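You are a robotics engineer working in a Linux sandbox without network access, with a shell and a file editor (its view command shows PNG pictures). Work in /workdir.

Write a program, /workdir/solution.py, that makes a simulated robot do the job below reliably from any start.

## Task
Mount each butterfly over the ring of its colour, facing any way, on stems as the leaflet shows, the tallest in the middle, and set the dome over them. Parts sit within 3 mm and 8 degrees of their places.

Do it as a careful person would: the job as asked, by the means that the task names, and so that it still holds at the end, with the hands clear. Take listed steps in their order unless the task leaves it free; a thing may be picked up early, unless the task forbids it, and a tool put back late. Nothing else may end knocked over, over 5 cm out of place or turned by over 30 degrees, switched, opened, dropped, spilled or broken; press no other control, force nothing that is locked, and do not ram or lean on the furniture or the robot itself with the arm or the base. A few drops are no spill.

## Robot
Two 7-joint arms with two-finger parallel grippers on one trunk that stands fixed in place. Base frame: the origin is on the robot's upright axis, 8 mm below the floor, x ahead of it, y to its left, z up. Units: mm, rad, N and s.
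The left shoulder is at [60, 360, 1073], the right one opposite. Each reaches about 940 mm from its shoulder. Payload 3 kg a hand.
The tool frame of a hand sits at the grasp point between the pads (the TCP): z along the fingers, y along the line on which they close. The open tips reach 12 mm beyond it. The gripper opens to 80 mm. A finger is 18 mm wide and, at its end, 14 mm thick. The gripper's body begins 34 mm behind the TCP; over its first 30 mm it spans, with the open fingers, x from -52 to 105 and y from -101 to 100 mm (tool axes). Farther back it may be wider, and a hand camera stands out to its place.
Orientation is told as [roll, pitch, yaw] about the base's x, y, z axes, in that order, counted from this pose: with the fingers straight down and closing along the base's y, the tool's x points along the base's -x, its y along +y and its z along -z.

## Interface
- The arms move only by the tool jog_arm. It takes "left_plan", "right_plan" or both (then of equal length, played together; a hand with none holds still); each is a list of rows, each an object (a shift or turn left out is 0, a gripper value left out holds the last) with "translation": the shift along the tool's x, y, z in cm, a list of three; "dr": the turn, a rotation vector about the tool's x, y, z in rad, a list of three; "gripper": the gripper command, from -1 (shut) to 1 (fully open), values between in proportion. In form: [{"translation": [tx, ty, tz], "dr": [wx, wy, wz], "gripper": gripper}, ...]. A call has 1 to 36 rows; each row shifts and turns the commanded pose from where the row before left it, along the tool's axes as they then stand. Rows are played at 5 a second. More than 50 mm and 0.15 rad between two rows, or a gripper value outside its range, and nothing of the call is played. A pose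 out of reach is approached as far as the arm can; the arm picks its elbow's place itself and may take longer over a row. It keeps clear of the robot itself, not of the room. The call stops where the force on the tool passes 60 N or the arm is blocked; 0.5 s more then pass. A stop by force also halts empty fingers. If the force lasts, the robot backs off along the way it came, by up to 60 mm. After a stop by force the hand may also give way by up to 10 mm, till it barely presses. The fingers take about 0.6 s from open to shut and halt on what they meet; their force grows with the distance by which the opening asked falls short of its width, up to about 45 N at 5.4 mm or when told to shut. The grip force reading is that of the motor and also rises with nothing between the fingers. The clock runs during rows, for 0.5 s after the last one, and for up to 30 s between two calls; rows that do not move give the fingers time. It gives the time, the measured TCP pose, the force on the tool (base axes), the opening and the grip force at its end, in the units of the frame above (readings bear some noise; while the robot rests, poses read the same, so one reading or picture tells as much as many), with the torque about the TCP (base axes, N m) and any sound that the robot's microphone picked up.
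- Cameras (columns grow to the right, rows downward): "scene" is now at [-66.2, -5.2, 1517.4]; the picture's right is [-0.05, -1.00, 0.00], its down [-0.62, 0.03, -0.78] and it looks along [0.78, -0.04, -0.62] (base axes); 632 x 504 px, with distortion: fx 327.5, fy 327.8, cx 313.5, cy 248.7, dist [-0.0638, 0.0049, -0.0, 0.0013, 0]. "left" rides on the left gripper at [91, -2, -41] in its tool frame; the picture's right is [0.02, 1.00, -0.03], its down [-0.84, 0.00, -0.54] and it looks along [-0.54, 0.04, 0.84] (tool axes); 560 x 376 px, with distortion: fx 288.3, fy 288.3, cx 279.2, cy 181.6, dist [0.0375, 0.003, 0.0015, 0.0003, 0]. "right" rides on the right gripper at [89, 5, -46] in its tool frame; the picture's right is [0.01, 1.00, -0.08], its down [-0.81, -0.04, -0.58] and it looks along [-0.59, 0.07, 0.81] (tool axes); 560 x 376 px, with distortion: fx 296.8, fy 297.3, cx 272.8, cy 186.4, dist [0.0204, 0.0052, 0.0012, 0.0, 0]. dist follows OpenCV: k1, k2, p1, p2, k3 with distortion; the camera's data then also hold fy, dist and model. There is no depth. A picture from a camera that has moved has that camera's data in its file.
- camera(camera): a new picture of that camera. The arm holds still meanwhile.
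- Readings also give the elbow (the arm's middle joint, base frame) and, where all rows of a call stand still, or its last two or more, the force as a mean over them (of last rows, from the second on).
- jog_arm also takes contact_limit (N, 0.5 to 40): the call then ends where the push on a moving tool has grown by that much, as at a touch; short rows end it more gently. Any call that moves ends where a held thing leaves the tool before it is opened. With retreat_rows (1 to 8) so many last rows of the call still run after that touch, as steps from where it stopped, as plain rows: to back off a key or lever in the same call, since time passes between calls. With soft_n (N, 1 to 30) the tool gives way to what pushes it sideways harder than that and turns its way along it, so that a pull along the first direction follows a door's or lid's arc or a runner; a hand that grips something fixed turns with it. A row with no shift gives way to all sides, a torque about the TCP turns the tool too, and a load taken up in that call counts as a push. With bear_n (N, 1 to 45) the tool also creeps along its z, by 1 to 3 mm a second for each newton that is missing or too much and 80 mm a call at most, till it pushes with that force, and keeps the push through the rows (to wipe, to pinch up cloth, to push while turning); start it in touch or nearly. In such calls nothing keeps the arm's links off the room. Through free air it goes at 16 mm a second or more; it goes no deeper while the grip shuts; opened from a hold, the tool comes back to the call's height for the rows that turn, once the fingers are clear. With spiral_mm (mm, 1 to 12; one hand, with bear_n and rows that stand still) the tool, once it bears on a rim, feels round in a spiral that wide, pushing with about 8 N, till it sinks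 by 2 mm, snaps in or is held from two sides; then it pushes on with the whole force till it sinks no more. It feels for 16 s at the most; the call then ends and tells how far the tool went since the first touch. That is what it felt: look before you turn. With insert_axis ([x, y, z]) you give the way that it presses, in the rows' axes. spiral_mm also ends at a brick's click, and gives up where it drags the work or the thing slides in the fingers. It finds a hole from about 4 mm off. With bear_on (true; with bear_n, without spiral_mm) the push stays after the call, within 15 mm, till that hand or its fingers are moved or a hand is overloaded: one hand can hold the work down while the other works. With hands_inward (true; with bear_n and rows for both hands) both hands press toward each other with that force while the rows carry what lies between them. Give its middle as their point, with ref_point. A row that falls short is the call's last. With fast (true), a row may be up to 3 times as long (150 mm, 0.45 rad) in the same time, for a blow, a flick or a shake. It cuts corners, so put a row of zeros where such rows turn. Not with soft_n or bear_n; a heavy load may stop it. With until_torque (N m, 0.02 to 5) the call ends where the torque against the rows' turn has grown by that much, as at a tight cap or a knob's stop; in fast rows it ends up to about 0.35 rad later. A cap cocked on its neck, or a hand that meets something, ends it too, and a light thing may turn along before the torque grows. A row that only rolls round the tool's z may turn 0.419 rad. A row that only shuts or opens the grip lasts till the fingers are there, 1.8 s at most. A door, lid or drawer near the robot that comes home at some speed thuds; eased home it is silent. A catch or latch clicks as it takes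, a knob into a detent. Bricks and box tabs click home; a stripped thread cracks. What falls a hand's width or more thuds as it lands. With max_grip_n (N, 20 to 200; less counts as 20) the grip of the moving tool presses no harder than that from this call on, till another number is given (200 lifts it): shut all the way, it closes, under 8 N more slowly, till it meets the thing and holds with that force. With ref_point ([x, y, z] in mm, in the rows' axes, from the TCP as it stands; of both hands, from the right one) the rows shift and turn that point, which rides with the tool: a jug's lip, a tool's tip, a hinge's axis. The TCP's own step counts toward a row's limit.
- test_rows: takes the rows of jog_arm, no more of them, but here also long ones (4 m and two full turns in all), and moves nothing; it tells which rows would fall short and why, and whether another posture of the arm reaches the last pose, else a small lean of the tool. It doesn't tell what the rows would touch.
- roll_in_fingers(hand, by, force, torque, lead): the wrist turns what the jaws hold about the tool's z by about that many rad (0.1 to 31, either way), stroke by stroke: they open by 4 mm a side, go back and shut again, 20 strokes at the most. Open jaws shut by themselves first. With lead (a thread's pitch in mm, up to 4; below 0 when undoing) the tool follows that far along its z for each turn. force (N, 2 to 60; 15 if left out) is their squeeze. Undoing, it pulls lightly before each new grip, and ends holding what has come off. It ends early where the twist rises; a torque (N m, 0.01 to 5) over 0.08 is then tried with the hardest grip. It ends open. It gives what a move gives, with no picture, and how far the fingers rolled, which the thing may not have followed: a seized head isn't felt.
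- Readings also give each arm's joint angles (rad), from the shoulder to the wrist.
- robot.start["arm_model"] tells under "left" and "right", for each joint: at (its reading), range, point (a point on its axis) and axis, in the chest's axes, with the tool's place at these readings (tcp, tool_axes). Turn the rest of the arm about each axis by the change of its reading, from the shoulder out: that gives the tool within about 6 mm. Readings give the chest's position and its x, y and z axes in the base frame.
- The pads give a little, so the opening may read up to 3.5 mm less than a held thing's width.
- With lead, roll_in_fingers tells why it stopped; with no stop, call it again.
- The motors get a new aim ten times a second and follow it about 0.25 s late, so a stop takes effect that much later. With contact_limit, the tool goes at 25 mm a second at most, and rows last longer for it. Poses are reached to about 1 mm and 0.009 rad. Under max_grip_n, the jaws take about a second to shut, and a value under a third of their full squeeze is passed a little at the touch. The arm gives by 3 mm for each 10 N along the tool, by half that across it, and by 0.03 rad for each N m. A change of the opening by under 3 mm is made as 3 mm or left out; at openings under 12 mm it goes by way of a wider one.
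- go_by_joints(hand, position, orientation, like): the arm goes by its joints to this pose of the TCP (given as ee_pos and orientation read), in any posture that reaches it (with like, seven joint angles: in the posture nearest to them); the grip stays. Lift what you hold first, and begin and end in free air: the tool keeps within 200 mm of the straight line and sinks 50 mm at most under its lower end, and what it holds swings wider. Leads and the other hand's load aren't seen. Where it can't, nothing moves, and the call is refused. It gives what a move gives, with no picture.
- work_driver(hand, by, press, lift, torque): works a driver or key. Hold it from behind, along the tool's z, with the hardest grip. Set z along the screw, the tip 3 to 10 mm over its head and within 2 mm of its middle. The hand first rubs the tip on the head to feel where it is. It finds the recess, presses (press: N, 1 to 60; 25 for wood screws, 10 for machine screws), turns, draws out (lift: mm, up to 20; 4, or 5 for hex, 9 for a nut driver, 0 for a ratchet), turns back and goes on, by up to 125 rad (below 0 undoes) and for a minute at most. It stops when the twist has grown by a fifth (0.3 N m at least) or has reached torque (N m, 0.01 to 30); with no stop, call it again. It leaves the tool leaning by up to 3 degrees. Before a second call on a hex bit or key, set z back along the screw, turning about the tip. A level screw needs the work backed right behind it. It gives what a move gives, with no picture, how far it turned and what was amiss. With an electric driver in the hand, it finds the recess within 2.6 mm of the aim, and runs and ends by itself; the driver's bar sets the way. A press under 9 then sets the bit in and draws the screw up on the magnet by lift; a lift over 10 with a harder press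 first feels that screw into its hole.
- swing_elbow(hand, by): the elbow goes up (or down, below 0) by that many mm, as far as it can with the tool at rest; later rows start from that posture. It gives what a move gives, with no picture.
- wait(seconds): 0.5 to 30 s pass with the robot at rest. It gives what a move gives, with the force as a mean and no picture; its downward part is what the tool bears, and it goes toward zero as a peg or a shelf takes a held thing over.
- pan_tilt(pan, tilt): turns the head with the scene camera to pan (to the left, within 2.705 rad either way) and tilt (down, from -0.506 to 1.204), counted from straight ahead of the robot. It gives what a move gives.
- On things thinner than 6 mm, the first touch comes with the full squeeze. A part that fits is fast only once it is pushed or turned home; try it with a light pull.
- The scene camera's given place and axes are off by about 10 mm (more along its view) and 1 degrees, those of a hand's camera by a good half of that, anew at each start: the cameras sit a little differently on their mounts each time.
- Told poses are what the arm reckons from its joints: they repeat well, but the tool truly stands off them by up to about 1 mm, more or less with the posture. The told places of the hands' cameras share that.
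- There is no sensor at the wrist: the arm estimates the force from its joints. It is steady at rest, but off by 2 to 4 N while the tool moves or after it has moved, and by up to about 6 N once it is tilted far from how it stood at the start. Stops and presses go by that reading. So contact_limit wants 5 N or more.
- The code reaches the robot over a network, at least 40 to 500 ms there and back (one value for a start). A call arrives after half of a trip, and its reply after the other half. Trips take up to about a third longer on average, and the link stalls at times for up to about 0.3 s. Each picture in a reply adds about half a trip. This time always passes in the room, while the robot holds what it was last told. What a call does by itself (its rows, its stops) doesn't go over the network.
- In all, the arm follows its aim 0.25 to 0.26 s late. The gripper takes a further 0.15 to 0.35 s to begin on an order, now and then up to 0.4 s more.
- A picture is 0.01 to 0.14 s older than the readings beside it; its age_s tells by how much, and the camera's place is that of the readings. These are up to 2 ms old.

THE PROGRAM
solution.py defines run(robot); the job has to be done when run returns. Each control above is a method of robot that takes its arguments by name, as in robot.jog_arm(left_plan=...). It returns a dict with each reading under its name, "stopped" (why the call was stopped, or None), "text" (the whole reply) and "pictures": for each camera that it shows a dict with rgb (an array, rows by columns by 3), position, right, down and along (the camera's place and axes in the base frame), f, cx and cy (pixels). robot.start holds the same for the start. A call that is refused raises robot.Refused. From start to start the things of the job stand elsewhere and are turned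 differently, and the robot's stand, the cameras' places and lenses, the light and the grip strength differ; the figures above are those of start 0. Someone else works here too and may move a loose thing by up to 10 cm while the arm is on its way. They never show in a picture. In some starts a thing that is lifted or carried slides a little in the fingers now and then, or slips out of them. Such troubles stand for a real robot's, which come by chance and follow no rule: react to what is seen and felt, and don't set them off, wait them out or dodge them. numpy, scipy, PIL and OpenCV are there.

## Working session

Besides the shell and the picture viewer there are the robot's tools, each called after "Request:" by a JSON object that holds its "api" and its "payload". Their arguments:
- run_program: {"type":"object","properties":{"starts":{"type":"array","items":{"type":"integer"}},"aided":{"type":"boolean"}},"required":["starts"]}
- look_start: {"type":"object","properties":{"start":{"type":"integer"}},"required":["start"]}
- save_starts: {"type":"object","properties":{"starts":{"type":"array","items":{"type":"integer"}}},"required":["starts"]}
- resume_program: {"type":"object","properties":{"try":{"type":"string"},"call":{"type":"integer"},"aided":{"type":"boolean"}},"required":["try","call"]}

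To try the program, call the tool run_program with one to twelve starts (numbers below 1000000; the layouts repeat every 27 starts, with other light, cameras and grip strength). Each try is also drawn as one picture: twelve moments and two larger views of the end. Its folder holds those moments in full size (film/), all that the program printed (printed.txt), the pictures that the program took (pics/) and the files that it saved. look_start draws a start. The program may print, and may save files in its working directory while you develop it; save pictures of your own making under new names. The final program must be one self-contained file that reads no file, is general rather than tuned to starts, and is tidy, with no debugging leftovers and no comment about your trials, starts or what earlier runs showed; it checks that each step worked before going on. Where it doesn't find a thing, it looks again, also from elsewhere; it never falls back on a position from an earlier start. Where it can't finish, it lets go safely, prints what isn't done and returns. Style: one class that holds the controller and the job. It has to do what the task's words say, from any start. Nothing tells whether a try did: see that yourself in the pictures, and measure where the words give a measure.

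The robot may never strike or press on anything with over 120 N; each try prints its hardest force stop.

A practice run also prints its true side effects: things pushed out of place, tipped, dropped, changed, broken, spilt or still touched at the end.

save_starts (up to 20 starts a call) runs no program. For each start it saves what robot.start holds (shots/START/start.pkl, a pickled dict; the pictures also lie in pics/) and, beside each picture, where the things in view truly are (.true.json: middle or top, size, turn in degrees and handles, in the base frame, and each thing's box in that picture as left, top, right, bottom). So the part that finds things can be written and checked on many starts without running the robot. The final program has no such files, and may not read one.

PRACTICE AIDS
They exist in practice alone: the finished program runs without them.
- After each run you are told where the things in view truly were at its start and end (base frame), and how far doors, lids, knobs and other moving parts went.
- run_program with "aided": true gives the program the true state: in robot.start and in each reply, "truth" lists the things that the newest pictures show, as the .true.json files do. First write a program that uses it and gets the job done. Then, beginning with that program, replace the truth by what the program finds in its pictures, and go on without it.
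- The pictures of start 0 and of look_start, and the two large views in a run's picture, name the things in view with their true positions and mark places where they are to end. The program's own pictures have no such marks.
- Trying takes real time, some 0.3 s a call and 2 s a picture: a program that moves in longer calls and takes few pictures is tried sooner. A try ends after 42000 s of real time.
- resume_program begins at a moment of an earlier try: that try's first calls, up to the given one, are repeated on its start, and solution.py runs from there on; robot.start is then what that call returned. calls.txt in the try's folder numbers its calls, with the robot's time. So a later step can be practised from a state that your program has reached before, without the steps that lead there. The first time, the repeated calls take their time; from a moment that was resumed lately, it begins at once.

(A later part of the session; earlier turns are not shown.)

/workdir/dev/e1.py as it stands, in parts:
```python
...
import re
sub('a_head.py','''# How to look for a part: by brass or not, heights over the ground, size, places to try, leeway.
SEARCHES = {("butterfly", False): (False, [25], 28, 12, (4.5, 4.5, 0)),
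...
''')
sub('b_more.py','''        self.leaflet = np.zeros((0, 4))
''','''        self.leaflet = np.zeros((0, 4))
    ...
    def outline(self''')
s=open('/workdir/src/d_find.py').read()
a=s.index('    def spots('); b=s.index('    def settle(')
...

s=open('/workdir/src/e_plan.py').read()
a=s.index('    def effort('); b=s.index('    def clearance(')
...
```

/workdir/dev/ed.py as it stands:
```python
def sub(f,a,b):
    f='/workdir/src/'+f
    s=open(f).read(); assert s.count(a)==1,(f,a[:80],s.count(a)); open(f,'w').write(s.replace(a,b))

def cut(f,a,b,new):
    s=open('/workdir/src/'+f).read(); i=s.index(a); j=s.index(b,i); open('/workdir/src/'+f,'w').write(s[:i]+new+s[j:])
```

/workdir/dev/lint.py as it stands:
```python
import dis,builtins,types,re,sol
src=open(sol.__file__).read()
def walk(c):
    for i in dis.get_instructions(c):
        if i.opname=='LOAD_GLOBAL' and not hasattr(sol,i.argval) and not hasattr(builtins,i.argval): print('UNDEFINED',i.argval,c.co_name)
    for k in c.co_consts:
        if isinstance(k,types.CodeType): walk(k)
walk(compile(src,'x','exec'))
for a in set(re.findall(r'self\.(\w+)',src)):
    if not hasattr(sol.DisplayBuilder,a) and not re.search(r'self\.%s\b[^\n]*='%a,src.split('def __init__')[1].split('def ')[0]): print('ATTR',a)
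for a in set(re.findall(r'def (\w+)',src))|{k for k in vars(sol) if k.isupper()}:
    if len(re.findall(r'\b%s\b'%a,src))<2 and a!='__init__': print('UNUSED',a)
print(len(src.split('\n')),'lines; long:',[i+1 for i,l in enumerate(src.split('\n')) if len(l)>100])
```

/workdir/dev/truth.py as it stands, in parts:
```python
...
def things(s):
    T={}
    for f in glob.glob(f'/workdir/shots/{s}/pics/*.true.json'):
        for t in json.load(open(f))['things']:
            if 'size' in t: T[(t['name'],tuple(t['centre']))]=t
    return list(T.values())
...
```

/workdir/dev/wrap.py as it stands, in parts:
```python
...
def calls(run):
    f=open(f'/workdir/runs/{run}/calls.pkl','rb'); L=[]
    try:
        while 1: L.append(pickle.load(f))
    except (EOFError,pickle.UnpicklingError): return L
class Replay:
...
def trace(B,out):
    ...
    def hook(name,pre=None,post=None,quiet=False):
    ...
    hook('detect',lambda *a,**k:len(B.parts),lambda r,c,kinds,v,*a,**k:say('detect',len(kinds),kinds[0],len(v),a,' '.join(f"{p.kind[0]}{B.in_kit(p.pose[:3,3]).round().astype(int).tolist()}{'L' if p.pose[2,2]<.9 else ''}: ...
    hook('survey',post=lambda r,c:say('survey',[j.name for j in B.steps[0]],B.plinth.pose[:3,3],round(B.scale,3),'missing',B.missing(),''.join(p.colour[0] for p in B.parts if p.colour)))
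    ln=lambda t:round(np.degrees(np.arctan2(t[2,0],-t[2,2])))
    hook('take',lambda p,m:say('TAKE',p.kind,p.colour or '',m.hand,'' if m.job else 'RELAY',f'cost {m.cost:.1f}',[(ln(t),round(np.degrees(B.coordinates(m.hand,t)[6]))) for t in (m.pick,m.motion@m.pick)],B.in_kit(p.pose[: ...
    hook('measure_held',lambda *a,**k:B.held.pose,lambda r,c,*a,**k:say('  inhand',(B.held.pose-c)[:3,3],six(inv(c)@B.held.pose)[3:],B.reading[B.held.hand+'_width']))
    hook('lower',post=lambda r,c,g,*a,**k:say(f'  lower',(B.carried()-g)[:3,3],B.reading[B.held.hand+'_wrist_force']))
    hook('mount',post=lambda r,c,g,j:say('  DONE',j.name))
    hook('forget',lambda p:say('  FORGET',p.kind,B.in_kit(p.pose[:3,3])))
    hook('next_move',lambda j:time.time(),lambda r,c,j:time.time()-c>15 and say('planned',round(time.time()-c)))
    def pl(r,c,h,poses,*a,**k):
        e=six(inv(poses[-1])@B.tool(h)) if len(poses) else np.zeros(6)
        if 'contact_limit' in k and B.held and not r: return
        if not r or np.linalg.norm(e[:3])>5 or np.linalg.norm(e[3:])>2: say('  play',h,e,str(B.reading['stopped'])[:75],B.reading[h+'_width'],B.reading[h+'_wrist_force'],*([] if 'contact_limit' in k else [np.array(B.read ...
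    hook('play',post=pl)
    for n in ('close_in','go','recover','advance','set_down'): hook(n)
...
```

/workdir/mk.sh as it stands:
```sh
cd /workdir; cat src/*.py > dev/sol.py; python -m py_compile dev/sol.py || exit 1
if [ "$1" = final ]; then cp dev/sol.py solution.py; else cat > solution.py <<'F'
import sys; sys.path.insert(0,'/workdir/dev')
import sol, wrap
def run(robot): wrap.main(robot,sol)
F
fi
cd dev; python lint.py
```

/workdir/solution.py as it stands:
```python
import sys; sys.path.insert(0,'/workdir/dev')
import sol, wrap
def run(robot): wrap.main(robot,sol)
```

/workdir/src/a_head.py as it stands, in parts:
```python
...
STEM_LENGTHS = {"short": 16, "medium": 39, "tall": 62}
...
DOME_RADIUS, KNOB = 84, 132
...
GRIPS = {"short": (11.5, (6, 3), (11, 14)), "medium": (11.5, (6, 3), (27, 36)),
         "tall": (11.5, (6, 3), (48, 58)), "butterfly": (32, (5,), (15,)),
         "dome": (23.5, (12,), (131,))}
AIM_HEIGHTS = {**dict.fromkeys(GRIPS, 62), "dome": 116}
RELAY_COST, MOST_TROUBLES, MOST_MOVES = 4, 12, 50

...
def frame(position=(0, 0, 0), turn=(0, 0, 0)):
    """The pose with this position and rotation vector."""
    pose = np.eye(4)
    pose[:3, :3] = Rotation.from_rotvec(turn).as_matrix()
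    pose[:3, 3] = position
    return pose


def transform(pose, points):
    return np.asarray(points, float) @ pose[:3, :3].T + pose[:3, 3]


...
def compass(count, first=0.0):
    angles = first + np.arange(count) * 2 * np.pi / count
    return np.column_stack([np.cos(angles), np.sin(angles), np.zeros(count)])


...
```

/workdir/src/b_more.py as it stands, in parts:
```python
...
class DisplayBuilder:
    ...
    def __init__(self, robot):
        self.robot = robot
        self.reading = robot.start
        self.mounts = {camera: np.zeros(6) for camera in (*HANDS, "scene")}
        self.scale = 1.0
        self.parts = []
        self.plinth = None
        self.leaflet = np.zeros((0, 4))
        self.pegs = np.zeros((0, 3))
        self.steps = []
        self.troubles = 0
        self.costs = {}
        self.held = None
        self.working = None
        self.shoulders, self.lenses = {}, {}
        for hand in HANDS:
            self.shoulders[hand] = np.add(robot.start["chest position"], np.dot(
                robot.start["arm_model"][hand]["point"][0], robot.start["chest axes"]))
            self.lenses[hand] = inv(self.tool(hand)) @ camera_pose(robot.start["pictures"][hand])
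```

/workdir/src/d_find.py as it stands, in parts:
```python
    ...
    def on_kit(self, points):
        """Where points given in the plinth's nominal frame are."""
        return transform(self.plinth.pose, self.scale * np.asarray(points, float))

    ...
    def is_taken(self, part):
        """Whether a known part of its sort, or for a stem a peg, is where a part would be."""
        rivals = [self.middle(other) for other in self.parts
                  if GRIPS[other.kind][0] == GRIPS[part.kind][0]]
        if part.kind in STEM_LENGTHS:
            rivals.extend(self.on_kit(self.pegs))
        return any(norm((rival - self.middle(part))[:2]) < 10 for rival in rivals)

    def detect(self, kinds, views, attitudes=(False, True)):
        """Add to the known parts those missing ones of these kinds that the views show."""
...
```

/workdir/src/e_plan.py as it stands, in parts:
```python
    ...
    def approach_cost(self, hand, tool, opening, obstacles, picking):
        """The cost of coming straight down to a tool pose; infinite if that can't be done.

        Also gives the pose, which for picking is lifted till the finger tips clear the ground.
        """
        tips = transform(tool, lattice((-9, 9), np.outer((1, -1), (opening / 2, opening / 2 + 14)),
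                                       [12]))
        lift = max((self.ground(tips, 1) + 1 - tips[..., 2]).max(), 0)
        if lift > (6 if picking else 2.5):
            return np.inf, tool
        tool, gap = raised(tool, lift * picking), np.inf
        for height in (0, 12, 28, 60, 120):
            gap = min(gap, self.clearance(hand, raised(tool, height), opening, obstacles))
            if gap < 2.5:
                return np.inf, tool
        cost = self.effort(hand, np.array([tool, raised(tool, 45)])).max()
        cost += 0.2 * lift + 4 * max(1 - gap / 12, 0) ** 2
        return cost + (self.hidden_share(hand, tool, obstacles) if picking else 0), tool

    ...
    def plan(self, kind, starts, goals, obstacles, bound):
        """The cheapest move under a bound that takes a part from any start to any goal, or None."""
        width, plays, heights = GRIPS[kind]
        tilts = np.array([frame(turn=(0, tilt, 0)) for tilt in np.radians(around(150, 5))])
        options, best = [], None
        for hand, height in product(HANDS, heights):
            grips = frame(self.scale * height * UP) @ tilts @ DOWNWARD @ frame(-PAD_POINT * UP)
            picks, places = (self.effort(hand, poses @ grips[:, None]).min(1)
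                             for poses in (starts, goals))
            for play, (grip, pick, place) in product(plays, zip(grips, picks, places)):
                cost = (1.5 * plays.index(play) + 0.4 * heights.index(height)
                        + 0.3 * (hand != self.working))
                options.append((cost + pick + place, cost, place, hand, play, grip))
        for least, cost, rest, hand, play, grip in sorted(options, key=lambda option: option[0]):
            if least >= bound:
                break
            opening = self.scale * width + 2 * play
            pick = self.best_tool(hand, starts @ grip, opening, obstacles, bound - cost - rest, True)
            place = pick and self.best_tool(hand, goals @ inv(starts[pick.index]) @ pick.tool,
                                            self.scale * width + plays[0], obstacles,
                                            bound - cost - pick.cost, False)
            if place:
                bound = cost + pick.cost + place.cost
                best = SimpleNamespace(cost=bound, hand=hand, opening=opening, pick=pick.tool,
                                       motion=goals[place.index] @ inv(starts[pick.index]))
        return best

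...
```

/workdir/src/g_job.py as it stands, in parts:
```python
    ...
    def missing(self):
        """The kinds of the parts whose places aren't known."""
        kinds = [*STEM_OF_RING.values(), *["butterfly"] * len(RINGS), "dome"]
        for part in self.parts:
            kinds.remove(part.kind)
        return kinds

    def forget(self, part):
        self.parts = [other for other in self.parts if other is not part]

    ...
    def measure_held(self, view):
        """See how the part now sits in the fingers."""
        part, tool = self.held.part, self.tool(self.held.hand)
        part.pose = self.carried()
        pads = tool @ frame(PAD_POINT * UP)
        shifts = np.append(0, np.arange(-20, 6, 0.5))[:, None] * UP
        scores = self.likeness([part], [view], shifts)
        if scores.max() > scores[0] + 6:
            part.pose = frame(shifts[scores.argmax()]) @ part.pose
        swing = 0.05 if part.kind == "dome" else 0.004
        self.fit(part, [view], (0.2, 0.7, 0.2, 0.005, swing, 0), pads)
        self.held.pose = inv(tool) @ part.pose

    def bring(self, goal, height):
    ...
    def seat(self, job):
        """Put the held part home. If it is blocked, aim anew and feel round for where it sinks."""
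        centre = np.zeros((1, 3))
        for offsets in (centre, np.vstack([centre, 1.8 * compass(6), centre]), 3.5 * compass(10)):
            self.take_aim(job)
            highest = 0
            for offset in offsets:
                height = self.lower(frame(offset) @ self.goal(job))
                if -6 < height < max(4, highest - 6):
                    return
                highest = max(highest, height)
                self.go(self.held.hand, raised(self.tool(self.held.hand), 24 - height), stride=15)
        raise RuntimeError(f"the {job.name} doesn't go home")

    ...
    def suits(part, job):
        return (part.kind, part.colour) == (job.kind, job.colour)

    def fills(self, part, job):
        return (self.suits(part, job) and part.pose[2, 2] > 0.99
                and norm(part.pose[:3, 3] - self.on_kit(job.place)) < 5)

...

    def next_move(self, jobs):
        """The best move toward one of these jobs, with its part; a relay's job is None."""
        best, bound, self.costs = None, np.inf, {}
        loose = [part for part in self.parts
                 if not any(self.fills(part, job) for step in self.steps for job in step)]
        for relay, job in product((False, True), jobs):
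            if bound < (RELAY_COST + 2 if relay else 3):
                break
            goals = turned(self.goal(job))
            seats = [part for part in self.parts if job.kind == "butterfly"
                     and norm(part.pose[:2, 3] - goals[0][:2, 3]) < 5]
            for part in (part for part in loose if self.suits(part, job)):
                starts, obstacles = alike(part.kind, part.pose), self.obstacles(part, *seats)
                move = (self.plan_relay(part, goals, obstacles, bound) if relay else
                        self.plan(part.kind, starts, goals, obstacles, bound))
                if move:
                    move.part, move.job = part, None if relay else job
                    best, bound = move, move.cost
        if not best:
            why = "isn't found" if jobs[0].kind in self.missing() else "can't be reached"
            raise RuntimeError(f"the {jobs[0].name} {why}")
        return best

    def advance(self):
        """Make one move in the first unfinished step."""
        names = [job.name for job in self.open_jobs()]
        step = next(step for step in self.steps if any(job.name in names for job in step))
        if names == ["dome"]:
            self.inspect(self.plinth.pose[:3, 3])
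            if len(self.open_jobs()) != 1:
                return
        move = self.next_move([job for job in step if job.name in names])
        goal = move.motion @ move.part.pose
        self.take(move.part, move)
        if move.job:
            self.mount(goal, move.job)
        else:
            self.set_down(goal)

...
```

View /workdir/pics/a.png

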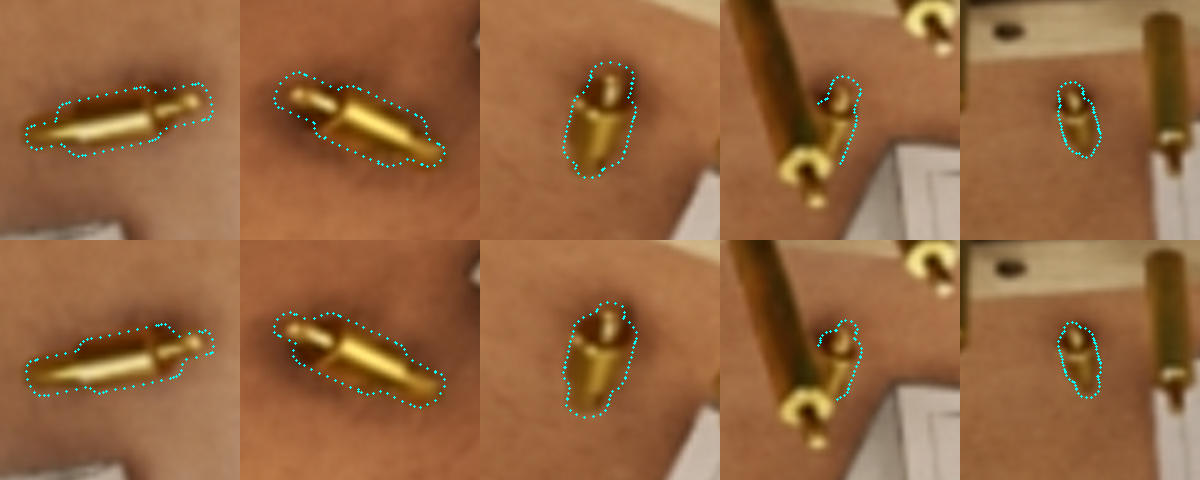

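```bash
cd /workdir/dev && python - <<'E'
from off import *
for r in ('016_start23','015_start15','015_start23'):
    L=wrap.calls(r); last=None
    for n,c in enumerate(L[1:],1):
        if isinstance(c[2],str): continue
        for t in c[2].get('truth') or []:
            if 'stem' in t['name'] and t['tilt']>20 and (t['tilt'],)!=last: last=(t['tilt'],); print(r,n,t['centre'],t['tilt'],end=' | ')
    print()
for s in range(1,28):
    print(s,[(t['name'][:6],t['tilt']) for t in things(s) if t.get('tilt',0)>3 and any(k in t['name'] for k in('stem','enamel','dome'))],end=' ')
E
```

```text
016_start23 1 [905.0, -239.0, 819.0] 90 | 
015_start15 1 [772.0, -274.0, 818.0] 90 | 015_start15 106 [669.0, 149.0, 976.0] 27 | 015_start15 107 [772.0, -274.0, 818.0] 90 | 015_start15 122 [575.0, 83.0, 880.0] 89 | 015_start15 125 [577.0, 85.0, 830.0] 90 | 015_start15 132 [577.0, 86.0, 830.0] 89 | 
015_start23 1 [905.0, -239.0, 819.0] 90 | 
1 [] 2 [] 3 [] 4 [] 5 [] 6 [] 7 [] 8 [] 9 [] 10 [('displa', 6)] 11 [('displa', 6)] 12 [] 13 [] 14 [] 15 [('short ', 90)] 16 [] 17 [('displa', 7)] 18 [] 19 [] 20 [] 21 [] 22 [('displa', 7)] 23 [('short ', 90), ('displa', 6)] 24 [] 25 [('displa', 7)] 26 [] 27 [('displa', 6)] 
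```

```bash
cd /workdir/dev && python - <<'E'
from ed import *
sub('e_plan.py','''        width, plays, heights = GRIPS[kind]
        tilts''','''        width, plays, heights = GRIPS[kind]
        if kind in STEM_LENGTHS and starts[0, 2, 2] < 0.9:
            heights += (STEM_LENGTHS[kind] + 2, 4, -1)
        tilts''')
sub('e_plan.py','if gap < 2.5:','if gap < self.margin:')
sub('b_more.py','''        self.costs = {}
''','''        self.costs = {}
        self.margin = MARGINS[0]
''')
sub('a_head.py','RELAY_COST, MOST_TROUBLES, MOST_MOVES = 4, 12, 50','MARGINS, RELAY_COST, MOST_TROUBLES, MOST_MOVES = (2.5, 0), 4, 12, 50')
sub('g_job.py','''    def next_move(self, jobs):
        """The best move toward one of these jobs, with its part; a relay's job is None."""
        best, bound, self.costs = None, np.inf, {}
        loose = [part for part in self.parts
                 if not any(self.fills(part, job) for step in self.steps for job in step)]
''','''    def loose_parts(self, job):
        """The parts that suit a job and aren't mounted yet."""
        return [part for part in self.parts if self.suits(part, job)
                and not any(self.fills(part, other) for step in self.steps for other in step)]

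    def next_move(self, jobs, margin):
        """The best move toward one of these jobs, or None. A move to a relay has no job."""
        best, bound, self.costs, self.margin = None, np.inf, {}, margin
''')
sub('g_job.py','for part in (part for part in loose if self.suits(part, job)):','for part in self.loose_parts(job):')
sub('g_job.py','''        if not best:
            why = "isn't found" if jobs[0].kind in self.missing() else "can't be reached"
            raise RuntimeError(f"the {jobs[0].name} {why}")
        return best''','        return best')
sub('g_job.py','''        move = self.next_move([job for job in step if job.name in names])
''','''        jobs = [job for job in step if job.name in names]
        move = self.next_move(jobs, MARGINS[0]) or self.next_move(jobs, MARGINS[1])
        if not move:
            why = "can't be reached" if self.loose_parts(jobs[0]) else "isn't found"
            for part in self.loose_parts(jobs[0]):
                self.forget(part)
            raise RuntimeError(f"the {jobs[0].name} {why}")
''')
sub('g_job.py','''        if scores.max() > scores[0] + 6:
            part.pose = frame(shifts[scores.argmax()]) @ part.pose
        swing = 0.05 if part.kind == "dome" else 0.004
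        self.fit(part, [view], (0.2, 0.7, 0.2, 0.005, swing, 0), pads)
        self.held.pose = inv(tool) @ part.pose
''','''        if scores.max() > max(scores[0], 0) + 6:
            part.pose = frame(shifts[scores.argmax()]) @ part.pose
        swing = 0.05 if part.kind == "dome" else 0.004
        if self.fit(part, [view], (0.2, 0.7, 0.2, 0.005, swing, 0), pads) > 0.3:
            self.held.pose = inv(tool) @ part.pose
''')
sub('g_job.py','''        centre = np.zeros((1, 3))
        for offsets in (centre, np.vstack([centre, 1.8 * compass(6), centre]), 3.5 * compass(10)):
''','''        centre, beside = np.zeros((1, 3)), (4, 0, 0)
        for offsets in (centre, np.vstack([centre, beside, centre, 1.8 * compass(6)]),
                        3.5 * compass(10)):
''')
sub('d_find.py','''            rivals.extend(self.on_kit(self.pegs))
''','''            rivals.extend(self.on_kit(self.pegs))
            for dome in (other for other in self.parts if other.kind == "dome"):
                rivals.extend(transform(dome.pose, self.scale * (DOME_RADIUS - 3) * compass(90)))
''')
sub('d_find.py','"""Whether a known part of its sort, or for a stem a peg, is where a part would be."""','"""Whether a known part of its sort, or other brass for a stem, is where a part would be."""')
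s=open('wrap.py').read().replace("hook('next_move',lambda j:time.time(),lambda r,c,j:","hook('next_move',lambda j,*a:time.time(),lambda r,c,j,*a:"); open('wrap.py','w').write(s)
E
grep -h -B1 inhand ../runs/016*/trace.txt | grep " fit " | awk '{print $4,$5,$6}' | sort | awk '{a[$1]=a[$1]" "$2} END{for(k in a)print k,a[k]}'; cat t25.py
```

```text
butterfly  0.00 0.00 0.00 0.08 0.11 0.11 0.21 0.28 0.28 0.30 0.30 0.31 0.32 0.32 0.33 0.34 0.34 0.36 0.37 0.38 0.39 0.39 0.40 0.41 0.42 0.43 0.45 0.45 0.47 0.47 0.48 0.49 0.50 0.50 0.62 0.62 0.68 0.69 0.73 0.78 0.78 0.79 0.80 0.81 0.82 0.82 0.83 0.83 0.85 0.85 0.85 0.86 0.86 0.87 0.89 0.89 0.90
tall  0.69 0.70 0.76 0.76 0.79 0.80 0.82 0.84 0.88
short  0.09 0.15 0.21 0.30 0.30 0.40 0.42 0.43 0.44 0.45 0.46 0.46 0.47 0.52 0.53 0.53 0.53 0.53 0.54 0.55 0.56 0.58 0.62 0.65 0.74
medium  0.51 0.58 0.59 0.64 0.65 0.65 0.66 0.67 0.69 0.69 0.71 0.73 0.74 0.74 0.74 0.74 0.75 0.76 0.76 0.76 0.77 0.78 0.79 0.79 0.79 0.80 0.81 0.92
dome  0.49 0.49 0.58 0.64 0.64 0.64 0.65 0.66 0.66 0.66 0.67 0.72 0.74 0.76
from t13 import *
COL=['blue', 'green', 'white', 'purple', 'orange', 'red', 'yellow']
def world2(s,seed=0):
    f=glob.glob(f'/tmp/w*_{s%27}.pkl'); rng=np.random.default_rng(s+seed); cols=list(rng.permutation(COL))
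    if f:
        B=DisplayBuilder(Fake([{'read':{}}])); B.mounts,B.scale,B.plinth,B.parts,B.pegs,V=pickle.load(open(f[0],'rb')); B.find_leaflet(V)
        for p in B.parts:
            if p.pose[2,2]<.5: p.pose=frame((*p.pose[:2,3],B.ground(p.pose[:3,3])+5.75),np.arctan2(p.pose[1,2],p.pose[0,2])*UP)@frame(turn=(0,np.pi/2,0))
    else:
        B=world(s); B.pegs=np.c_[PEG,np.full(7,-14.)]; B.plinth.pose=raised(B.plinth.pose,-1.2); B.leaflet=leaflet_balls(B.on_kit((145,-230,-34.5)),B.on_kit((140,170,-34.5)))
    for p in B.parts: p.colour=str(cols.pop()) if p.kind=='butterfly' else None
    for k in B.missing(): B.parts.append(SimpleNamespace(kind=k,colour=None,pose=frame(B.on_kit((-122,40*len(B.parts)-600,-21)))))
    return B
def sim(B):
    t0=time.time(); o=''; B.steps=B.list_steps(COL); o+=str([j.name.split()[-2] for j in B.steps[0]])
    for _ in range(22):
        names=[j.name for j in B.open_jobs()]
        if not names: break
        step=next(st for st in B.steps if any(j.name in names for j in st))
        try: m=B.next_move([j for j in step if j.name in names])
        except RuntimeError as e: o+=' '+str(e); break
        place=m.motion@m.pick; ln=lambda t:round(np.degrees(np.arctan2(t[2,0],-t[2,2])))
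        m.part.pose=m.motion@m.part.pose; B.working=m.hand
        if m.cost>3: o+=f" {m.part.kind[0]}{m.hand[0].upper()}{m.cost:.0f}/{ln(m.pick)},{ln(place)}"+('' if m.job else f">{B.in_kit(m.part.pose[:3,3]).round().astype(int).tolist()}")
    return o+f' {round(time.time()-t0)}s'
if __name__=='__main__':
  for s in eval(sys.argv[1]):
    for seed in range(int((sys.argv+[1])[2])): print(s,sim(world2(s,seed)),flush=True)
```

```bash
cd /workdir/dev && sed -i 's/try: m=B.next_move(\[j for j in step if j.name in names\])/m=B.next_move([j for j in step if j.name in names],2.5)/; s/except RuntimeError as e: o+=.*break/if not m: o+=" STUCK "+names[0]; break/' t25.py && sh ../mk.sh; cp sol.py sol017.py
```

```text
1404 lines; long: [792, 817, 848, 849, 1251]
```

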